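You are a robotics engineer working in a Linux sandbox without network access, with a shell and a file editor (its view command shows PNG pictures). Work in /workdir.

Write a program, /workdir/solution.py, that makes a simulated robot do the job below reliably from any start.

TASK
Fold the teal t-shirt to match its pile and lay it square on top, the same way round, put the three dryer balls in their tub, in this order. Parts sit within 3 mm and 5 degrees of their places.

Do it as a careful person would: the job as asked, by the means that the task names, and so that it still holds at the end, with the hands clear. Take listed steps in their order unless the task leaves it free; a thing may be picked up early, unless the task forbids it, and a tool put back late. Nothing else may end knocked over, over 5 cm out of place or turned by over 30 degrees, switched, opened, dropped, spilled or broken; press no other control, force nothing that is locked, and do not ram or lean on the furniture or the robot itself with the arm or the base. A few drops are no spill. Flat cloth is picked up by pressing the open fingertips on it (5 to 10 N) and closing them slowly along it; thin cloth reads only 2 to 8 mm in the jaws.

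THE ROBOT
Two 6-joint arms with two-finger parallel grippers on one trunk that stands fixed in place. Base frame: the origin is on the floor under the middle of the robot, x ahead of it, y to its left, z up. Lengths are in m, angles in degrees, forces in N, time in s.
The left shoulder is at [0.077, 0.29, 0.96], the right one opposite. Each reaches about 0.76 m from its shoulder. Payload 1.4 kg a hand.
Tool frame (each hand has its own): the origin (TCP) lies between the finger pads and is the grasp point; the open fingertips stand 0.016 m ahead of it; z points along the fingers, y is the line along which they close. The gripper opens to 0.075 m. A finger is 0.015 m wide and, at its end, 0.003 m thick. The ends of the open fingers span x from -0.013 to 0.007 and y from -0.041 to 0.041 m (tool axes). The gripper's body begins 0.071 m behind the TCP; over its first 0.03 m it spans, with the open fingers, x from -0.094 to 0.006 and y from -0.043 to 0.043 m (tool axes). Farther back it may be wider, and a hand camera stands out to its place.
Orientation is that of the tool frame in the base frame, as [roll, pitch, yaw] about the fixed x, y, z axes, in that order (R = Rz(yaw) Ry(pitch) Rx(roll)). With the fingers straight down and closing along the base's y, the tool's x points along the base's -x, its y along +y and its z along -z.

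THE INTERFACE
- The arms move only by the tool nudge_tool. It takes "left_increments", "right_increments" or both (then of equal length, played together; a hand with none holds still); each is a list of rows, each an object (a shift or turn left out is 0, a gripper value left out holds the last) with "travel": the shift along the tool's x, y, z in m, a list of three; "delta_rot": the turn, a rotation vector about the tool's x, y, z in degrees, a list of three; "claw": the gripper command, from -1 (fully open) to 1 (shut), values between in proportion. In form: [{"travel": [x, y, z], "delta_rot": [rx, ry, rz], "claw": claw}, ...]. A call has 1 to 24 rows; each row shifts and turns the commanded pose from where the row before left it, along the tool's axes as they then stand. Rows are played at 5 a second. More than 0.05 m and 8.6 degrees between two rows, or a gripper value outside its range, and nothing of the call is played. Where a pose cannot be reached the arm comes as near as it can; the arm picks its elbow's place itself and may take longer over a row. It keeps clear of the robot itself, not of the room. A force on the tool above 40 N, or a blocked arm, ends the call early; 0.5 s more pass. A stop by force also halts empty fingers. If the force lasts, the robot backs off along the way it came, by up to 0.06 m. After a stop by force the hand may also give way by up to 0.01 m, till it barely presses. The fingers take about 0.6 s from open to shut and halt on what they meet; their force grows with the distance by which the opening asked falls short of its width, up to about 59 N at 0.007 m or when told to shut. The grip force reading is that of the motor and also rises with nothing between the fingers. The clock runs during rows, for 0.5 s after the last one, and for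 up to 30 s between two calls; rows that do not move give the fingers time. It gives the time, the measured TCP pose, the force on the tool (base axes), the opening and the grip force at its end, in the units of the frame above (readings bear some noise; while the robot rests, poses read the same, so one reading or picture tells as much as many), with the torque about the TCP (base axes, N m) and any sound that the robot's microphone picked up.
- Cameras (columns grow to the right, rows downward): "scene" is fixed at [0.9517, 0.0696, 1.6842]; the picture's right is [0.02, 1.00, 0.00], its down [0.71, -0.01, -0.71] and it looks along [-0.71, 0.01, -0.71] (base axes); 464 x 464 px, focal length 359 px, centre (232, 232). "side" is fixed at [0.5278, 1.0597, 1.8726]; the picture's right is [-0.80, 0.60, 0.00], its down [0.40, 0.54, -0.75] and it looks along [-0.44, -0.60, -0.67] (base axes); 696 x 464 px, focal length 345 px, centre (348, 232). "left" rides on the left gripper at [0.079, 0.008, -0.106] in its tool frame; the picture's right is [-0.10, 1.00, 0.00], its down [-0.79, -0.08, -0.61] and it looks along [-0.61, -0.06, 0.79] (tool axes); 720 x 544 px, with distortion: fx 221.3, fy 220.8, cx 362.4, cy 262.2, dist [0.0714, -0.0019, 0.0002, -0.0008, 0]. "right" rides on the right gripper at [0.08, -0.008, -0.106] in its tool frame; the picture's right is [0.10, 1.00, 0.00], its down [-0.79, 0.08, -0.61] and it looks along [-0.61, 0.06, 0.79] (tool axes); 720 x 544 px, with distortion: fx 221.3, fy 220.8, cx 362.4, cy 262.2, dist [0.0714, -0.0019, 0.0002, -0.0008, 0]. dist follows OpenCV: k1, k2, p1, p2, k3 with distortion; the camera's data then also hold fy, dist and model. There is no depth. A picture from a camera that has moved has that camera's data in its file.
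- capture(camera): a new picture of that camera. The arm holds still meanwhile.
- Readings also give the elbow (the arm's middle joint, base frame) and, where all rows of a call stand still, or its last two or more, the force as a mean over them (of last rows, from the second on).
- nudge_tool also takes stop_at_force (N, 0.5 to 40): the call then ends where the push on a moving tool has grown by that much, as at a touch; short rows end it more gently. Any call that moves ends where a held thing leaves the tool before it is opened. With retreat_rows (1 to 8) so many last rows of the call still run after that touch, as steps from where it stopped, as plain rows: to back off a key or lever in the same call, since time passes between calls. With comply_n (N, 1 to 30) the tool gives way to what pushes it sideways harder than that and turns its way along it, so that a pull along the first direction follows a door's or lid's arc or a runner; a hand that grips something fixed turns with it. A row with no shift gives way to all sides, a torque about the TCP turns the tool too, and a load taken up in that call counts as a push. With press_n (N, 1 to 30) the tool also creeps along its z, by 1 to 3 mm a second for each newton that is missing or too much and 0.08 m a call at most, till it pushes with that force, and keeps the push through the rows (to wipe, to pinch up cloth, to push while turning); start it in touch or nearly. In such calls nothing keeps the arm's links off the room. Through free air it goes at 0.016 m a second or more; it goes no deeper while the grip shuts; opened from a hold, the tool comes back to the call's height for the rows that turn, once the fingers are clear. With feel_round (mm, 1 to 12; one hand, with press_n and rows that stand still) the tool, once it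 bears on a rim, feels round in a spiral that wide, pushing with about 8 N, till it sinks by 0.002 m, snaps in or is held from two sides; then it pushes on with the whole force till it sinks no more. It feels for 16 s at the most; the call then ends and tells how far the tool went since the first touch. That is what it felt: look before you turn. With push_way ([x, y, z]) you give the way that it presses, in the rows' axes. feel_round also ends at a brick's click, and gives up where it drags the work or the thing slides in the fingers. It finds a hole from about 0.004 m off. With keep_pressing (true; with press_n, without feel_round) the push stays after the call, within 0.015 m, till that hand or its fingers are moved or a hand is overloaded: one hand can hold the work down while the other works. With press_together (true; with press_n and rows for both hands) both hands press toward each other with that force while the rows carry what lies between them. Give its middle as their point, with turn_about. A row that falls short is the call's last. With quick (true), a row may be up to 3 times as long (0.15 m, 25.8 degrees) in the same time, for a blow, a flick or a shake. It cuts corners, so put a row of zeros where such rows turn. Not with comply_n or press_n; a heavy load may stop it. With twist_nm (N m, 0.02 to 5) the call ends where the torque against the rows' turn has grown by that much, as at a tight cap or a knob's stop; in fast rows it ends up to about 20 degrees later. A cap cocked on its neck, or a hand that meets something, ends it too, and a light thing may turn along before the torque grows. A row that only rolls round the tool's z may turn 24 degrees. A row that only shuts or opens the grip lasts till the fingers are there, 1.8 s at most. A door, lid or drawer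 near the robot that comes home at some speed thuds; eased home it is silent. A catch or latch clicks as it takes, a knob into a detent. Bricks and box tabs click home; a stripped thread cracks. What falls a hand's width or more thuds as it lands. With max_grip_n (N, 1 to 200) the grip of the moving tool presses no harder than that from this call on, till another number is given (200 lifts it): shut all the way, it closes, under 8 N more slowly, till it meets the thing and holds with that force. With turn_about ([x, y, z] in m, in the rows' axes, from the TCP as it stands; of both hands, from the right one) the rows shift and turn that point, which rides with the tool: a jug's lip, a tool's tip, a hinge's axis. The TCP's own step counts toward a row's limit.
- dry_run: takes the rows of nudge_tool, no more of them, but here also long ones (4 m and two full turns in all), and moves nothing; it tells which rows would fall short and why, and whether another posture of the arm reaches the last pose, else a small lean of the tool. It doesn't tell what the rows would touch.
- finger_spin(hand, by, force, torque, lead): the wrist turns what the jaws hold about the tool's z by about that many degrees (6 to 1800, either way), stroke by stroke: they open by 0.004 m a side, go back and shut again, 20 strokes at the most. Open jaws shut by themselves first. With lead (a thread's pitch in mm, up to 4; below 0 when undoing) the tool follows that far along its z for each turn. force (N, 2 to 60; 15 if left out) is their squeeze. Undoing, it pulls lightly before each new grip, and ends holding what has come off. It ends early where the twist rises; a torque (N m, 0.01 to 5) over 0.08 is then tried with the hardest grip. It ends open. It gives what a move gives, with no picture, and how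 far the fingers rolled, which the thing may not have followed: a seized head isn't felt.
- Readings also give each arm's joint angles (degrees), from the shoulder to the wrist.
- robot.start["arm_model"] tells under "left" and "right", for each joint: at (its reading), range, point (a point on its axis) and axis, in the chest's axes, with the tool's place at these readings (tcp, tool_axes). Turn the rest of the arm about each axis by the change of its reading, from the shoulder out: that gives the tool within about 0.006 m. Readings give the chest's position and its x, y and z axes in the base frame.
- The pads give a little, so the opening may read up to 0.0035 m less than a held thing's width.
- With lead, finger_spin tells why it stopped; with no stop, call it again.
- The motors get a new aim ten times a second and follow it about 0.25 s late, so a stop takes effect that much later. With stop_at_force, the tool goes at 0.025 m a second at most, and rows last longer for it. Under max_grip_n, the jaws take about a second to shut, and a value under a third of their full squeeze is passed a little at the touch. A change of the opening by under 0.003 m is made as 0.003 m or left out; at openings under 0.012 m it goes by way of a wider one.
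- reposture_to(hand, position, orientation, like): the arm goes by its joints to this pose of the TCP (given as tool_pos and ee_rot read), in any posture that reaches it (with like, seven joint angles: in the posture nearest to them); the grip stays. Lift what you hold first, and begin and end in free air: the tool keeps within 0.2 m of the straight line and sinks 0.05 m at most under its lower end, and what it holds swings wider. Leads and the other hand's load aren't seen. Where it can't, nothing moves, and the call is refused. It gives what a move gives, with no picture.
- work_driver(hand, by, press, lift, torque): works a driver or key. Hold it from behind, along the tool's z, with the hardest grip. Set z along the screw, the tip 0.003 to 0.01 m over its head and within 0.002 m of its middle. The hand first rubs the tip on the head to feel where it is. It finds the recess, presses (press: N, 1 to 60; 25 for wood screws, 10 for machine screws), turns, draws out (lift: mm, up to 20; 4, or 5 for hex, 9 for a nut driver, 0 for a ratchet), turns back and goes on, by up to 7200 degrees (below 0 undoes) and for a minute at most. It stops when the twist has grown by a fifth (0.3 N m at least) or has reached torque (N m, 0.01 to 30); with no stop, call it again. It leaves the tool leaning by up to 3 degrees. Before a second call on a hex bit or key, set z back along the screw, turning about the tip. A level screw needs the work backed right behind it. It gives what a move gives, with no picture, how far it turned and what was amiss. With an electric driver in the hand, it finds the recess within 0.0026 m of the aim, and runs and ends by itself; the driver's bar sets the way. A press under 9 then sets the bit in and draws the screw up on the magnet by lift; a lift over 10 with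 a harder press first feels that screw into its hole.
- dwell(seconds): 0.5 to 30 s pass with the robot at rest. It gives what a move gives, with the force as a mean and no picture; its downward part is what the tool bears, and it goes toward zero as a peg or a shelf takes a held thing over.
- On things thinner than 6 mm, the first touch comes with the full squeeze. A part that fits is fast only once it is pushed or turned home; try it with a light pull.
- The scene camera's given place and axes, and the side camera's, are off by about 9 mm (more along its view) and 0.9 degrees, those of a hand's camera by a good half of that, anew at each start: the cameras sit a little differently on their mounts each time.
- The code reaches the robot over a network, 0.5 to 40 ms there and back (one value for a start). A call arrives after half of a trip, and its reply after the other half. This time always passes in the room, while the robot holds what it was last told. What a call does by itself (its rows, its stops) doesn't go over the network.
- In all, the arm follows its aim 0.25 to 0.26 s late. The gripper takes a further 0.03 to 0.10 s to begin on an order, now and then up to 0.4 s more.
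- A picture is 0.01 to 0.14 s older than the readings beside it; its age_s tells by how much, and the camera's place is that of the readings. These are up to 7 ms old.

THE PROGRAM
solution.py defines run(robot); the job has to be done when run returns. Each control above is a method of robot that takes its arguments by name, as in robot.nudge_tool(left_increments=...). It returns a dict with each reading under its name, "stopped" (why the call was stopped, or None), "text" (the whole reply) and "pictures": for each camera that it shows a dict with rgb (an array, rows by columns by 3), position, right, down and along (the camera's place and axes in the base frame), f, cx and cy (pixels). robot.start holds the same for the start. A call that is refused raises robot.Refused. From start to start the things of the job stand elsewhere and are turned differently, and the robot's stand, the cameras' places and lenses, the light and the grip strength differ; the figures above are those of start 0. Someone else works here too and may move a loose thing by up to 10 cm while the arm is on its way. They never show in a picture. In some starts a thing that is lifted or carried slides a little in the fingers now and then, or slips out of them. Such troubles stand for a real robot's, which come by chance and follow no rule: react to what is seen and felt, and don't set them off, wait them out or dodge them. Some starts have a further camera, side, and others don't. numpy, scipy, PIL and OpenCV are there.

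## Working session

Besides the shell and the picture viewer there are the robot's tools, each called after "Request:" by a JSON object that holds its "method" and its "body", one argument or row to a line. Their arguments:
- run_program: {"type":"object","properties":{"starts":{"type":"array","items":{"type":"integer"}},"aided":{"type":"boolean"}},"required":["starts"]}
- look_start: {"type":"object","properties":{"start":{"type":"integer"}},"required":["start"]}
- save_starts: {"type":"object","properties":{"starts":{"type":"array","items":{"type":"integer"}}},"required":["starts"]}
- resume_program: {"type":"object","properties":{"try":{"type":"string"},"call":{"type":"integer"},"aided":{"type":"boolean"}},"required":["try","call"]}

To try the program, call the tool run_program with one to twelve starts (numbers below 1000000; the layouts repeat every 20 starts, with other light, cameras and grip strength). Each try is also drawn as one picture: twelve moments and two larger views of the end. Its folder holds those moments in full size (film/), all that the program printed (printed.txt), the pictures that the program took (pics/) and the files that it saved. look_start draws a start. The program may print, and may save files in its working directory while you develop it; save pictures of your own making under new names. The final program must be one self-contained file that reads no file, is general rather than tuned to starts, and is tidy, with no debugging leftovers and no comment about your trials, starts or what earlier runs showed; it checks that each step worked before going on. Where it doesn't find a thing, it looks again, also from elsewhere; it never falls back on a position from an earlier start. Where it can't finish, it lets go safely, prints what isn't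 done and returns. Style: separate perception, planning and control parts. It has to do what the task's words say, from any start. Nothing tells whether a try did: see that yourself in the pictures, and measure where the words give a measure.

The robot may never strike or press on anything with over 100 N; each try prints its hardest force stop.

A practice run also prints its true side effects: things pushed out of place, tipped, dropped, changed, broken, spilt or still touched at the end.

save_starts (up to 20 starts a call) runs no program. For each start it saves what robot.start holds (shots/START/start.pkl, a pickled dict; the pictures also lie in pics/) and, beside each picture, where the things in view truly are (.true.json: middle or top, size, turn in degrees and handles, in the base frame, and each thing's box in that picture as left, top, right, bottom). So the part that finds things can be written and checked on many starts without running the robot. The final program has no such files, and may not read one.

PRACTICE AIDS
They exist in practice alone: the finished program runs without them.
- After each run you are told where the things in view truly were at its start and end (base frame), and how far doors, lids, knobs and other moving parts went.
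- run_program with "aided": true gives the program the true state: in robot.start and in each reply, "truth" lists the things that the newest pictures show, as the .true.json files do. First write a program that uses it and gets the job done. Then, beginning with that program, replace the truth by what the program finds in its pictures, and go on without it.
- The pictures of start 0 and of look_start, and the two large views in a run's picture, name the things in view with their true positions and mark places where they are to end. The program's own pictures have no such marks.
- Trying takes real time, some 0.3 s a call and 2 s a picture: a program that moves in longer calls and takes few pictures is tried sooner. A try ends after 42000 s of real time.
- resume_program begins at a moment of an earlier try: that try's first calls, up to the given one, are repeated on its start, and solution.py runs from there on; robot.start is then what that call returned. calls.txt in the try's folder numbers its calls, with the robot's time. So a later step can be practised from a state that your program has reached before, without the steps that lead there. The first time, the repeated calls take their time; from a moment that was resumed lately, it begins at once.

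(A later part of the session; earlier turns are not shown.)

Request:
{"method": "run_program", "body": {
  "starts": [136,137,138,139,140,141,142,143,144,145,146,147]
}}

```text
start 136: the program ran to its end; ended at 834 s after 838 calls; force stops 0; side effects: none; picture: runs/024_start136/film.png
truly, at the start (base frame, m): teal t-shirt middle [0.42, 0.22, 0.777], its own corners (two of the hem, then the upper outer ends) [[0.408, 0.287, 0.742], [0.438, 0.243, 0.742], [0.427, 0.111, 0.741], [0.357, 0.233, 0.745]], the middle of its top edge [0.414, 0.19, 0.803], 16% lying open; dryer ball middle [0.55, -0.11, 0.773], turned -90.0 degrees; dryer ball middle [0.535, -0.19, 0.773], turned -50.0 degrees; dryer ball middle [0.47, -0.13, 0.773], turned -10.0 degrees; folded teal t-shirt middle [0.424, -0.384, 0.771], turned -91.0 degrees; folded teal t-shirt middle [0.434, -0.393, 0.75], turned -94.0 degrees; dryer ball board middle [0.59, -0.15, 0.744], turned -90.0 degrees
truly, at the end (base frame, m): teal t-shirt middle [0.398, -0.383, 0.794], its own corners (two of the hem, then the upper outer ends) [[0.511, -0.363, 0.792], [0.523, -0.514, 0.757], [0.474, -0.401, 0.799], [0.419, -0.386, 0.787]], the middle of its top edge [0.492, -0.347, 0.807], 30% lying open; dryer ball middle [0.64, -0.122, 0.777], turned -94.0 degrees; dryer ball middle [0.64, -0.193, 0.778], turned -53.0 degrees; dryer ball middle [0.714, -0.185, 0.776], turned -175.0 degrees; folded teal t-shirt middle [0.425, -0.384, 0.771], turned -91.0 degrees; folded teal t-shirt middle [0.434, -0.393, 0.75], turned -94.0 degrees
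  12 s  open up
  70 s  spread out
 105 s  spread out
 138 s  measure
 144 s  fold sides
 203 s  draw clear
 214 s  fold across
 241 s  stack
 286 s  check stack
the shirt stands out up to 0.023 m beyond the pile
 292 s  fetch
starting over: the shirt had to be fetched back
 317 s  open up
 375 s  spread out
 409 s  spread out
starting over: the shirt would come to lie front up
 414 s  open up
 451 s  spread out
starting over: the shirt does not come open
 456 s  open up
 492 s  spread out
 523 s  spread out
starting over: the shirt would come to lie front up
 529 s  open up
 565 s  spread out
 599 s  spread out
 629 s  measure
 634 s  fold sides
 692 s  draw clear
 704 s  fold across
 725 s  stack
 762 s  check stack
the shirt stands out up to 0.024 m beyond the pile
Not done: the shirt does not lie neatly on its pile

start 137: the program ran to its end; ended at 350 s after 353 calls; force stops 0; side effects: none; picture: runs/024_start137/film.png
truly, at the start (base frame, m): teal t-shirt middle [0.44, 0.2, 0.777], its own corners (two of the hem, then the upper outer ends) [[0.452, 0.133, 0.742], [0.422, 0.177, 0.742], [0.433, 0.309, 0.741], [0.503, 0.187, 0.745]], the middle of its top edge [0.446, 0.23, 0.803], 17% lying open; dryer ball middle [0.55, -0.11, 0.773], turned -90.0 degrees; dryer ball middle [0.535, -0.19, 0.773], turned -50.0 degrees; dryer ball middle [0.47, -0.13, 0.773], turned -10.0 degrees; folded teal t-shirt middle [0.407, -0.388, 0.771], turned -83.0 degrees; folded teal t-shirt middle [0.421, -0.389, 0.75], turned -86.0 degrees
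truly, at the end (base frame, m): teal t-shirt middle [0.399, -0.392, 0.797], its own corners (two of the hem, then the upper outer ends) [[0.505, -0.376, 0.789], [0.517, -0.453, 0.803], [0.395, -0.365, 0.788], [0.436, -0.407, 0.791]], the middle of its top edge [0.507, -0.398, 0.805], 27% lying open; dryer ball middle [0.691, -0.18, 0.778], turned -83.0 degrees; dryer ball middle [0.642, -0.139, 0.777], turned -51.0 degrees; dryer ball middle [0.637, -0.19, 0.777], turned -52.0 degrees; folded teal t-shirt middle [0.407, -0.388, 0.771], turned -83.0 degrees; folded teal t-shirt middle [0.421, -0.389, 0.75], turned -86.0 degrees
  14 s  open up
  73 s  spread out
 107 s  spread out
 138 s  measure
 144 s  fold sides
 202 s  draw clear
 214 s  fold across
 236 s  stack
 278 s  check stack
the shirt stands out up to 0.016 m beyond the pile
Done: the shirt lies on its pile and the balls are in their tub.

start 138: the program ran to its end; ended at 939 s after 1039 calls; force stops 0; side effects: none; picture: runs/024_start138/film.png
truly, at the start (base frame, m): teal t-shirt middle [0.42, 0.22, 0.777], its own corners (two of the hem, then the upper outer ends) [[0.408, 0.287, 0.742], [0.438, 0.243, 0.742], [0.427, 0.111, 0.741], [0.357, 0.233, 0.745]], the middle of its top edge [0.414, 0.19, 0.803], 16% lying open; dryer ball middle [0.55, -0.11, 0.773], turned -90.0 degrees; dryer ball middle [0.535, -0.19, 0.773], turned -50.0 degrees; dryer ball middle [0.47, -0.13, 0.773], turned -10.0 degrees; folded teal t-shirt middle [0.399, -0.365, 0.771], turned -89.0 degrees; folded teal t-shirt middle [0.408, -0.372, 0.75], turned -91.0 degrees
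truly, at the end (base frame, m): teal t-shirt middle [0.358, -0.022, 0.765], its own corners (two of the hem, then the upper outer ends) [[0.321, 0.104, 0.742], [0.331, -0.149, 0.772], [0.33, 0.058, 0.748], [0.45, 0.025, 0.741]], the middle of its top edge [0.276, 0.077, 0.743], 19% lying open; dryer ball middle [0.645, -0.131, 0.777], turned -106.0 degrees; dryer ball middle [0.693, -0.105, 0.777], turned -69.0 degrees; dryer ball middle [0.669, -0.179, 0.777], turned -26.0 degrees; folded teal t-shirt middle [0.399, -0.365, 0.771], turned -89.0 degrees; folded teal t-shirt middle [0.408, -0.372, 0.75], turned -91.0 degrees
  13 s  open up
  69 s  spread out
  99 s  spread out
 128 s  measure
 134 s  fold sides
 185 s  draw clear
 198 s  fold across
 223 s  stack
 261 s  check stack
the shirt stands out up to 0.030 m beyond the pile
 268 s  fetch
starting over: the shirt had to be fetched back
 296 s  open up
trouble: the hands cannot carry the shirt that way
 352 s  open up
trouble: the hands cannot carry the shirt that way
 407 s  open up
trouble: the hands cannot carry the shirt that way
starting over: the step does not come off
 463 s  open up
trouble: the hands cannot carry the shirt that way
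 530 s  open up
trouble: the hands cannot carry the shirt that way
 594 s  open up
trouble: the hands cannot carry the shirt that way
starting over: the step does not come off
 648 s  open up
trouble: the hands cannot carry the shirt that way
 706 s  open up
trouble: the hands cannot carry the shirt that way
 761 s  open up
trouble: the hands cannot carry the shirt that way
starting over: the step does not come off
 816 s  open up
trouble: stopped in row 13 (left hand): the held thing left the tool; the commanded pose is now the measured one
 839 s  open up
trouble: the left hand gets no cloth between its fingers
Not done: the shirt does not lie neatly on its pile

start 139: the program ran to its end; ended at 922 s after 913 calls; force stops 0; side effects: none; picture: runs/024_start139/film.png
truly, at the start (base frame, m): teal t-shirt middle [0.42, 0.22, 0.777], its own corners (two of the hem, then the upper outer ends) [[0.408, 0.287, 0.742], [0.438, 0.243, 0.742], [0.427, 0.111, 0.741], [0.357, 0.233, 0.745]], the middle of its top edge [0.414, 0.19, 0.803], 16% lying open; dryer ball middle [0.55, -0.11, 0.773], turned -90.0 degrees; dryer ball middle [0.535, -0.19, 0.773], turned -50.0 degrees; dryer ball middle [0.47, -0.13, 0.773], turned -10.0 degrees; folded teal t-shirt middle [0.399, -0.365, 0.771], turned -89.0 degrees; folded teal t-shirt middle [0.408, -0.372, 0.75], turned -91.0 degrees
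truly, at the end (base frame, m): teal t-shirt middle [0.394, -0.369, 0.793], its own corners (two of the hem, then the upper outer ends) [[0.52, -0.344, 0.794], [0.516, -0.414, 0.792], [0.444, -0.335, 0.789], [0.424, -0.388, 0.802]], the middle of its top edge [0.5, -0.379, 0.791], 29% lying open; dryer ball middle [0.712, -0.126, 0.777], turned -82.0 degrees; dryer ball middle [0.643, -0.141, 0.777], turned -49.0 degrees; dryer ball middle [0.646, -0.192, 0.777], turned -23.0 degrees; folded teal t-shirt middle [0.399, -0.365, 0.771], turned -89.0 degrees; folded teal t-shirt middle [0.408, -0.372, 0.75], turned -91.0 degrees
  14 s  open up
  70 s  spread out
 100 s  spread out
starting over: the shirt does not come open
 109 s  open up
 168 s  spread out
starting over: the shirt does not come open
 173 s  open up
trouble: the shirt has slipped out of a hand
 189 s  open up
 252 s  spread out
 281 s  spread out
starting over: the shirt would come to lie front up
 287 s  open up
 322 s  spread out
 351 s  spread out
 382 s  measure
 388 s  fold sides
 438 s  draw clear
 451 s  fold across
 471 s  stack
 514 s  check stack
the shirt stands out up to 0.023 m beyond the pile
 520 s  fetch
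starting over: the shirt had to be fetched back
 550 s  open up
trouble: the left hand gets no cloth between its fingers
 579 s  open up
 633 s  spread out
 662 s  spread out
 697 s  measure
 704 s  fold sides
 761 s  draw clear
 774 s  fold across
 807 s  stack
 848 s  check stack
the shirt stands out up to 0.012 m beyond the pile
Done: the shirt lies on its pile and the balls are in their tub.

start 140: the program ran to its end; ended at 726 s after 717 calls; force stops 0; side effects: none; picture: runs/024_start140/film.png
truly, at the start (base frame, m): teal t-shirt middle [0.421, 0.2, 0.775], its own corners (two of the hem, then the upper outer ends) [[0.502, 0.195, 0.742], [0.426, 0.177, 0.741], [0.404, 0.298, 0.741], [0.482, 0.127, 0.743]], the middle of its top edge [0.33, 0.253, 0.741], 17% lying open; dryer ball middle [0.55, -0.11, 0.773], turned -90.0 degrees; dryer ball middle [0.535, -0.19, 0.773], turned -50.0 degrees; dryer ball middle [0.47, -0.13, 0.773], turned -10.0 degrees; folded teal t-shirt middle [0.414, -0.381, 0.771], turned -84.0 degrees; folded teal t-shirt middle [0.428, -0.383, 0.75], turned -86.0 degrees
truly, at the end (base frame, m): teal t-shirt middle [0.409, -0.386, 0.795], its own corners (two of the hem, then the upper outer ends) [[0.512, -0.343, 0.798], [0.541, -0.424, 0.782], [0.489, -0.377, 0.795], [0.442, -0.389, 0.795]], the middle of its top edge [0.515, -0.363, 0.799], 27% lying open; dryer ball middle [0.696, -0.181, 0.777], turned -102.0 degrees; dryer ball middle [0.641, -0.124, 0.777], turned -30.0 degrees; dryer ball middle [0.638, -0.194, 0.777], turned -33.0 degrees; folded teal t-shirt middle [0.414, -0.381, 0.771], turned -84.0 degrees; folded teal t-shirt middle [0.428, -0.383, 0.75], turned -86.0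 degrees
  14 s  open up
  72 s  spread out
 101 s  spread out
 132 s  measure
 138 s  fold sides
 184 s  draw clear
 195 s  fold across
 223 s  stack
 265 s  check stack
the shirt stands out up to 0.019 m beyond the pile
 271 s  fetch
starting over: the shirt had to be fetched back
 295 s  open up
 354 s  spread out
 384 s  spread out
starting over: the shirt would come to lie front up
 389 s  open up
 425 s  spread out
 458 s  spread out
 488 s  measure
 494 s  fold sides
 537 s  draw clear
 549 s  fold across
 583 s  stack
 620 s  check stack
the shirt stands out up to 0.021 m beyond the pile
trouble with a ball: the ball is not between the fingers
trouble with a ball: the ball is not between the fingers
Not done: the shirt does not lie neatly on its pile

start 141: the program ran to its end; ended at 350 s after 354 calls; force stops 0; side effects: none; picture: runs/024_start141/film.png
truly, at the start (base frame, m): teal t-shirt middle [0.42, 0.22, 0.777], its own corners (two of the hem, then the upper outer ends) [[0.408, 0.287, 0.742], [0.438, 0.243, 0.742], [0.427, 0.111, 0.741], [0.357, 0.233, 0.745]], the middle of its top edge [0.414, 0.19, 0.803], 16% lying open; dryer ball middle [0.55, -0.11, 0.773], turned -90.0 degrees; dryer ball middle [0.535, -0.19, 0.773], turned -50.0 degrees; dryer ball middle [0.47, -0.13, 0.773], turned -10.0 degrees; folded teal t-shirt middle [0.391, -0.368, 0.771], turned -91.0 degrees; folded teal t-shirt middle [0.4, -0.377, 0.75], turned -93.0 degrees
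truly, at the end (base frame, m): teal t-shirt middle [0.388, -0.366, 0.795], its own corners (two of the hem, then the upper outer ends) [[0.489, -0.364, 0.787], [0.507, -0.405, 0.787], [0.404, -0.349, 0.791], [0.421, -0.374, 0.814]], the middle of its top edge [0.505, -0.361, 0.798], 27% lying open; dryer ball middle [0.69, -0.185, 0.778], turned -92.0 degrees; dryer ball middle [0.66, -0.14, 0.778], turned -65.0 degrees; dryer ball middle [0.636, -0.187, 0.776], turned -106.0 degrees; folded teal t-shirt middle [0.391, -0.368, 0.771], turned -91.0 degrees; folded teal t-shirt middle [0.4, -0.377, 0.75], turned -93.0 degrees
  14 s  open up
  72 s  spread out
 102 s  spread out
 133 s  measure
 140 s  fold sides
 182 s  draw clear
 194 s  fold across
 227 s  stack
 268 s  check stack
the shirt stands out up to 0.017 m beyond the pile
trouble with a ball: a ball is no longer where it was seen
Done: the shirt lies on its pile and the balls are in their tub.

start 142: the program ran to its end; ended at 936 s after 927 calls; force stops 0; side effects: none; picture: runs/024_start142/film.png
truly, at the start (base frame, m): teal t-shirt middle [0.42, 0.22, 0.777], its own corners (two of the hem, then the upper outer ends) [[0.408, 0.287, 0.742], [0.438, 0.243, 0.742], [0.427, 0.111, 0.741], [0.357, 0.233, 0.745]], the middle of its top edge [0.414, 0.19, 0.803], 16% lying open; dryer ball middle [0.55, -0.11, 0.773], turned -90.0 degrees; dryer ball middle [0.535, -0.19, 0.773], turned -50.0 degrees; dryer ball middle [0.47, -0.13, 0.773], turned -10.0 degrees; folded teal t-shirt middle [0.411, -0.381, 0.771], turned -97.0 degrees; folded teal t-shirt middle [0.42, -0.397, 0.75], turned -100.0 degrees
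truly, at the end (base frame, m): teal t-shirt middle [0.434, 0.189, 0.75], its own corners (two of the hem, then the upper outer ends) [[0.619, 0.248, 0.755], [0.608, 0.185, 0.766], [0.297, 0.152, 0.745], [0.295, 0.177, 0.751]], the middle of its top edge [0.217, 0.181, 0.742], 47% lying open; dryer ball middle [0.675, -0.113, 0.777], turned -93.0 degrees; dryer ball middle [0.652, -0.195, 0.777], turned -50.0 degrees; dryer ball middle [0.713, -0.183, 0.776], turned -178.0 degrees; folded teal t-shirt middle [0.411, -0.381, 0.771], turned -97.0 degrees; folded teal t-shirt middle [0.42, -0.397, 0.75], turned -100.0 degrees
truly, parts that move: dehumidifier switch turns from 0 (shut) to 50 (open) degrees: -0 at the start, -0 to -0 on the way, -0 at the end
  13 s  open up
  68 s  spread out
  99 s  spread out
 132 s  spread out
 162 s  measure
 168 s  fold sides
 222 s  draw clear
 234 s  fold across
 265 s  stack
 313 s  check stack
the shirt stands out up to 0.026 m beyond the pile
 319 s  fetch
starting over: the shirt had to be fetched back
 343 s  open up
trouble: the hands cannot carry the shirt that way
 399 s  open up
trouble: the shirt has slipped out of a hand
 470 s  open up
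 534 s  spread out
trouble: the right hand gets no cloth between its fingers
 574 s  spread out
trouble: the right hand gets no cloth between its fingers
 614 s  spread out
trouble: the right hand gets no cloth between its fingers
starting over: the step does not come off
 650 s  open up
 718 s  spread out
 761 s  spread out
 799 s  measure
 805 s  fold sides
trouble with a ball: a ball is no longer where it was seen
Not done: the shirt does not lie neatly on its pile

start 143: the program ran to its end; ended at 705 s after 692 calls; force stops 0; side effects: none; picture: runs/024_start143/film.png
truly, at the start (base frame, m): teal t-shirt middle [0.42, 0.22, 0.777], its own corners (two of the hem, then the upper outer ends) [[0.408, 0.287, 0.742], [0.438, 0.243, 0.742], [0.427, 0.111, 0.741], [0.357, 0.233, 0.745]], the middle of its top edge [0.414, 0.19, 0.803], 16% lying open; dryer ball middle [0.55, -0.11, 0.773], turned -90.0 degrees; dryer ball middle [0.535, -0.19, 0.773], turned -50.0 degrees; dryer ball middle [0.47, -0.13, 0.773], turned -10.0 degrees; folded teal t-shirt middle [0.388, -0.371, 0.771], turned -86.0 degrees; folded teal t-shirt middle [0.4, -0.376, 0.75], turned -89.0 degrees
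truly, at the end (base frame, m): teal t-shirt middle [0.386, -0.374, 0.793], its own corners (two of the hem, then the upper outer ends) [[0.514, -0.34, 0.79], [0.513, -0.417, 0.787], [0.418, -0.356, 0.786], [0.397, -0.411, 0.799]], the middle of its top edge [0.491, -0.353, 0.796], 28% lying open; dryer ball middle [0.646, -0.12, 0.777], turned -92.0 degrees; dryer ball middle [0.643, -0.179, 0.777], turned -48.0 degrees; dryer ball middle [0.708, -0.192, 0.777], turned 178.0 degrees; folded teal t-shirt middle [0.388, -0.371, 0.771], turned -86.0 degrees; folded teal t-shirt middle [0.4, -0.376, 0.75], turned -89.0 degrees
  14 s  open up
  70 s  spread out
 101 s  spread out
 133 s  measure
 140 s  fold sides
 183 s  draw clear
 195 s  fold across
 217 s  stack
 253 s  check stack
the shirt stands out up to 0.021 m beyond the pile
 259 s  fetch
starting over: the shirt had to be fetched back
 284 s  open up
 341 s  spread out
 370 s  spread out
starting over: the shirt would come to lie front up
 376 s  open up
 411 s  spread out
 444 s  spread out
 479 s  measure
 485 s  fold sides
 543 s  draw clear
 554 s  fold across
 587 s  stack
 632 s  check stack
the shirt stands out up to 0.017 m beyond the pile
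Done: the shirt lies on its pile and the balls are in their tub.

start 144: the program ran to its end; ended at 930 s after 970 calls; force stops 0; side effects: none; picture: runs/024_start144/film.png
truly, at the start (base frame, m): teal t-shirt middle [0.421, 0.2, 0.775], its own corners (two of the hem, then the upper outer ends) [[0.502, 0.195, 0.742], [0.426, 0.177, 0.741], [0.404, 0.298, 0.741], [0.482, 0.127, 0.743]], the middle of its top edge [0.33, 0.253, 0.741], 17% lying open; dryer ball middle [0.55, -0.11, 0.773], turned -90.0 degrees; dryer ball middle [0.535, -0.19, 0.773], turned -50.0 degrees; dryer ball middle [0.47, -0.13, 0.773], turned -10.0 degrees; folded teal t-shirt middle [0.368, -0.387, 0.771], turned -88.0 degrees; folded teal t-shirt middle [0.378, -0.394, 0.75], turned -91.0 degrees
truly, at the end (base frame, m): teal t-shirt middle [0.532, 0.28, 0.75], its own corners (two of the hem, then the upper outer ends) [[0.555, 0.044, 0.742], [0.454, 0.057, 0.744], [0.39, 0.399, 0.753], [0.591, 0.284, 0.741]], the middle of its top edge [0.634, 0.467, 0.742], 68% lying open; dryer ball middle [0.634, -0.138, 0.777], turned -56.0 degrees; dryer ball middle [0.707, -0.107, 0.777], turned -63.0 degrees; dryer ball middle [0.655, -0.182, 0.777], turned -36.0 degrees; folded teal t-shirt middle [0.368, -0.387, 0.771], turned -88.0 degrees; folded teal t-shirt middle [0.378, -0.394, 0.75], turned -91.0 degrees
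  14 s  open up
  71 s  spread out
 103 s  spread out
 132 s  measure
 137 s  fold sides
 197 s  draw clear
starting over: the sides did not fold straight
 209 s  open up
 266 s  spread out
 298 s  spread out
starting over: the shirt does not come open
 304 s  open up
 357 s  spread out
 395 s  spread out
starting over: the shirt does not come open
 401 s  open up
 454 s  spread out
 490 s  spread out
starting over: the shirt does not come open
 497 s  open up
 546 s  spread out
 576 s  spread out
starting over: the shirt does not come open
 582 s  open up
 632 s  spread out
 668 s  spread out
 703 s  spread out
 733 s  measure
 739 s  spread out
 766 s  spread out
starting over: the shirt does not come open
 772 s  open up
 823 s  spread out
 856 s  spread out
starting over: the shirt does not come open
Not done: the shirt does not lie neatly on its pile

start 145: the program ran to its end; ended at 483 s after 493 calls; force stops 0; side effects: none; picture: runs/024_start145/film.png
truly, at the start (base frame, m): teal t-shirt middle [0.42, 0.22, 0.777], its own corners (two of the hem, then the upper outer ends) [[0.408, 0.287, 0.742], [0.438, 0.243, 0.742], [0.427, 0.111, 0.741], [0.357, 0.233, 0.745]], the middle of its top edge [0.414, 0.19, 0.803], 16% lying open; dryer ball middle [0.55, -0.11, 0.773], turned -90.0 degrees; dryer ball middle [0.535, -0.19, 0.773], turned -50.0 degrees; dryer ball middle [0.47, -0.13, 0.773], turned -10.0 degrees; folded teal t-shirt middle [0.409, -0.387, 0.771], turned -82.0 degrees; folded teal t-shirt middle [0.423, -0.388, 0.75], turned -84.0 degrees
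truly, at the end (base frame, m): teal t-shirt middle [0.403, -0.388, 0.796], its own corners (two of the hem, then the upper outer ends) [[0.528, -0.324, 0.796], [0.527, -0.419, 0.799], [0.398, -0.378, 0.797], [0.444, -0.432, 0.806]], the middle of its top edge [0.506, -0.348, 0.803], 26% lying open; dryer ball middle [0.643, -0.13, 0.778], turned -95.0 degrees; dryer ball middle [0.686, -0.107, 0.777], turned -41.0 degrees; dryer ball middle [0.642, -0.182, 0.777], turned -17.0 degrees; folded teal t-shirt middle [0.409, -0.387, 0.771], turned -82.0 degrees; folded teal t-shirt middle [0.423, -0.388, 0.75], turned -84.0 degrees
  13 s  open up
  69 s  spread out
 105 s  spread out
starting over: the shirt does not come open
 111 s  open up
 163 s  spread out
 191 s  spread out
starting over: the shirt would come to lie front up
 198 s  open up
 230 s  spread out
 260 s  spread out
 291 s  measure
 297 s  fold sides
 340 s  draw clear
 352 s  fold across
 374 s  stack
 413 s  check stack
the shirt stands out up to 0.015 m beyond the pile
Done: the shirt lies on its pile and the balls are in their tub.

start 146: the program ran to its end; ended at 327 s after 344 calls; force stops 0; side effects: none; picture: runs/024_start146/film.png
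truly, at the start (base frame, m): teal t-shirt middle [0.421, 0.2, 0.775], its own corners (two of the hem, then the upper outer ends) [[0.502, 0.195, 0.742], [0.426, 0.177, 0.741], [0.404, 0.298, 0.741], [0.482, 0.127, 0.743]], the middle of its top edge [0.33, 0.253, 0.741], 17% lying open; dryer ball middle [0.55, -0.11, 0.773], turned -90.0 degrees; dryer ball middle [0.535, -0.19, 0.773], turned -50.0 degrees; dryer ball middle [0.47, -0.13, 0.773], turned -10.0 degrees; folded teal t-shirt middle [0.411, -0.371, 0.771], turned -91.0 degrees; folded teal t-shirt middle [0.42, -0.381, 0.75], turned -94.0 degrees
truly, at the end (base frame, m): teal t-shirt middle [0.402, -0.38, 0.796], its own corners (two of the hem, then the upper outer ends) [[0.514, -0.381, 0.791], [0.511, -0.416, 0.795], [0.413, -0.37, 0.786], [0.426, -0.414, 0.811]], the middle of its top edge [0.508, -0.392, 0.811], 27% lying open; dryer ball middle [0.705, -0.152, 0.777], turned -91.0 degrees; dryer ball middle [0.636, -0.126, 0.778], turned -52.0 degrees; dryer ball middle [0.637, -0.178, 0.777], turned 107.0 degrees; folded teal t-shirt middle [0.411, -0.371, 0.771], turned -91.0 degrees; folded teal t-shirt middle [0.42, -0.381, 0.75], turned -94.0 degrees
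  13 s  open up
  70 s  spread out
  99 s  spread out
 130 s  measure
 136 s  fold sides
 183 s  draw clear
 195 s  fold across
 217 s  stack
 257 s  check stack
the shirt stands out up to 0.016 m beyond the pile
Done: the shirt lies on its pile and the balls are in their tub.

start 147: the program ran to its end; ended at 973 s after 998 calls; force stops 0; side effects: none; picture: runs/024_start147/film.png
truly, at the start (base frame, m): teal t-shirt middle [0.421, 0.2, 0.775], its own corners (two of the hem, then the upper outer ends) [[0.502, 0.195, 0.742], [0.426, 0.177, 0.741], [0.404, 0.298, 0.741], [0.482, 0.127, 0.743]], the middle of its top edge [0.33, 0.253, 0.741], 17% lying open; dryer ball middle [0.55, -0.11, 0.773], turned -90.0 degrees; dryer ball middle [0.535, -0.19, 0.773], turned -50.0 degrees; dryer ball middle [0.47, -0.13, 0.773], turned -10.0 degrees; folded teal t-shirt middle [0.385, -0.386, 0.771], turned -85.0 degrees; folded teal t-shirt middle [0.399, -0.389, 0.75], turned -88.0 degrees
truly, at the end (base frame, m): teal t-shirt middle [0.337, 0.214, 0.737], its own corners (two of the hem, then the upper outer ends) [[0.566, 0.32, 0.756], [0.534, 0.067, 0.753], [0.206, 0.001, 0.714], [0.224, 0.219, 0.747]], the middle of its top edge [0.229, 0.227, 0.647], 58% lying open; dryer ball middle [0.654, -0.143, 0.777], turned -90.0 degrees; dryer ball middle [0.639, -0.194, 0.778], turned -52.0 degrees; dryer ball middle [0.705, -0.163, 0.777], turned -137.0 degrees; folded teal t-shirt middle [0.385, -0.386, 0.771], turned -85.0 degrees; folded teal t-shirt middle [0.399, -0.389, 0.75], turned -88.0 degrees
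truly, parts that move: dehumidifier switch turns from 0 (shut) to 50 (open) degrees: -0 at the start, -0 to -0 on the way, -0 at the end
  12 s  open up
  69 s  spread out
  99 s  spread out
 128 s  measure
 134 s  fold sides
 261 s  draw clear
starting over: the sides did not fold straight
 261 s  open up
 322 s  spread out
 351 s  spread out
starting over: the shirt does not come open
 357 s  open up
trouble: stopped in row 1 (right hand): the held thing left the tool; the commanded pose is now the measured one
 405 s  open up
 466 s  spread out
 493 s  spread out
trouble: the shirt has slipped out of a hand
 518 s  spread out
starting over: the shirt does not come open
 523 s  open up
trouble: the left hand gets no cloth between its fingers
 548 s  open up
 607 s  spread out
 636 s  spread out
starting over: the shirt would come to lie front up
 642 s  open up
 678 s  spread out
 716 s  spread out
 744 s  spread out
 775 s  measure
 781 s  fold sides
trouble: the shirt no longer lies flat
Not done: the shirt does not lie neatly on its pile
```

```bash
cd /workdir; ls runs/024_start138 runs/024_start138/film | head -40; ls runs/024_start138/pics | head -8; ls runs/024_start138/pics | wc -l; sed -n 1,30p runs/024_start138/calls.txt | cut -c1-260; cat runs/024_start138/pics/$(ls runs/024_start138/pics | grep json | sed -n 8p); for n in 136 137 138 139 140 141 142 143 144 145 146 147; do stat -c '%n %y' runs/024_start$n/printed.txt; done
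```

```text
runs/024_start138:
calls.txt
film
film.png
pics
printed.txt
solution.py

runs/024_start138/film:
00_0s.png
01_37s.png
02_73s.png
03_108s.png
04_152s.png
05_214s.png
06_332s.png
07_457s.png
08_595s.png
09_701s.png
10_821s.png
11_939s.png
000_left.json
000_left.png
000_right.json
000_right.png
000_scene.json
000_scene.png
000_side.json
000_side.png
274
1 1.2 s nudge_tool
2 2.2 s dwell
3 2.2 s capture
4 2.3 s capture
5 3.2 s nudge_tool
6 4.2 s dwell
7 4.3 s capture
8 4.3 s capture
9 7.5 s nudge_tool
10 8.2 s nudge_tool
11 8.9 s nudge_tool
12 9.6 s nudge_tool
13 10.3 s nudge_tool
14 11.1 s nudge_tool
15 11.8 s nudge_tool
16 12.5 s nudge_tool
17 13.4 s nudge_tool
18 15.1 s nudge_tool
19 16.2 s nudge_tool
20 17.2 s dwell
21 17.2 s capture
22 18.2 s nudge_tool
23 19.2 s dwell
24 19.2 s capture
25 19.4 s dry_run
26 21.1 s nudge_tool
27 22.1 s dwell
28 22.1 s capture
29 24.1 s nudge_tool
30 25.7 s nudge_tool
{"position": [0.1539, -0.3678, 1.145], "right": [-0.0888, 0.9952, -0.0394], "down": [0.5379, 0.0812, 0.8391], "along": [0.8383, 0.0533, -0.5426], "f": 221.3, "cx": 362.4, "cy": 262.2, "fy": 220.8, "dist": [0.0714, -0.0019, 0.0002, -0.0008, 0], "model": "radial", "age_s": 0.08}runs/024_start136/printed.txt 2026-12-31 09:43:52.352145329 +0000
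runs/024_start137/printed.txt 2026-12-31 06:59:28.895729305 +0000
runs/024_start138/printed.txt 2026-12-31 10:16:26.984227772 +0000
runs/024_start139/printed.txt 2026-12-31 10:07:52.492206072 +0000
runs/024_start140/printed.txt 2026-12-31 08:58:02.476029344 +0000
runs/024_start141/printed.txt 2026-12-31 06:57:19.499723847 +0000
runs/024_start142/printed.txt 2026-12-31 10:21:20.952240171 +0000
runs/024_start143/printed.txt 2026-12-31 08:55:52.252023851 +0000
runs/024_start144/printed.txt 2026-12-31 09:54:58.220173414 +0000
runs/024_start145/printed.txt 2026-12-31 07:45:33.055845893 +0000
runs/024_start146/printed.txt 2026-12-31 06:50:56.691707701 +0000
runs/024_start147/printed.txt 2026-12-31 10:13:52.656221263 +0000
```

```bash
cd /workdir; md5sum solution.py final_B.py; wc -l src/*; ls runs | tail -14
```

```text
32abcef73eb4978803f5f8bac502b207  solution.py
32abcef73eb4978803f5f8bac502b207  final_B.py
    63 src/10_geometry.py
   207 src/20_camera.py
   224 src/22_scene.py
   234 src/24_shirt.py
   152 src/30_motion.py
   246 src/32_plans.py
   138 src/40_control.py
   374 src/50_handling.py
   407 src/60_job.py
  2045 total
023_start134
023_start135
024_start136
024_start137
024_start138
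024_start139
024_start140
024_start141
024_start142
024_start143
024_start144
024_start145
024_start146
024_start147
```

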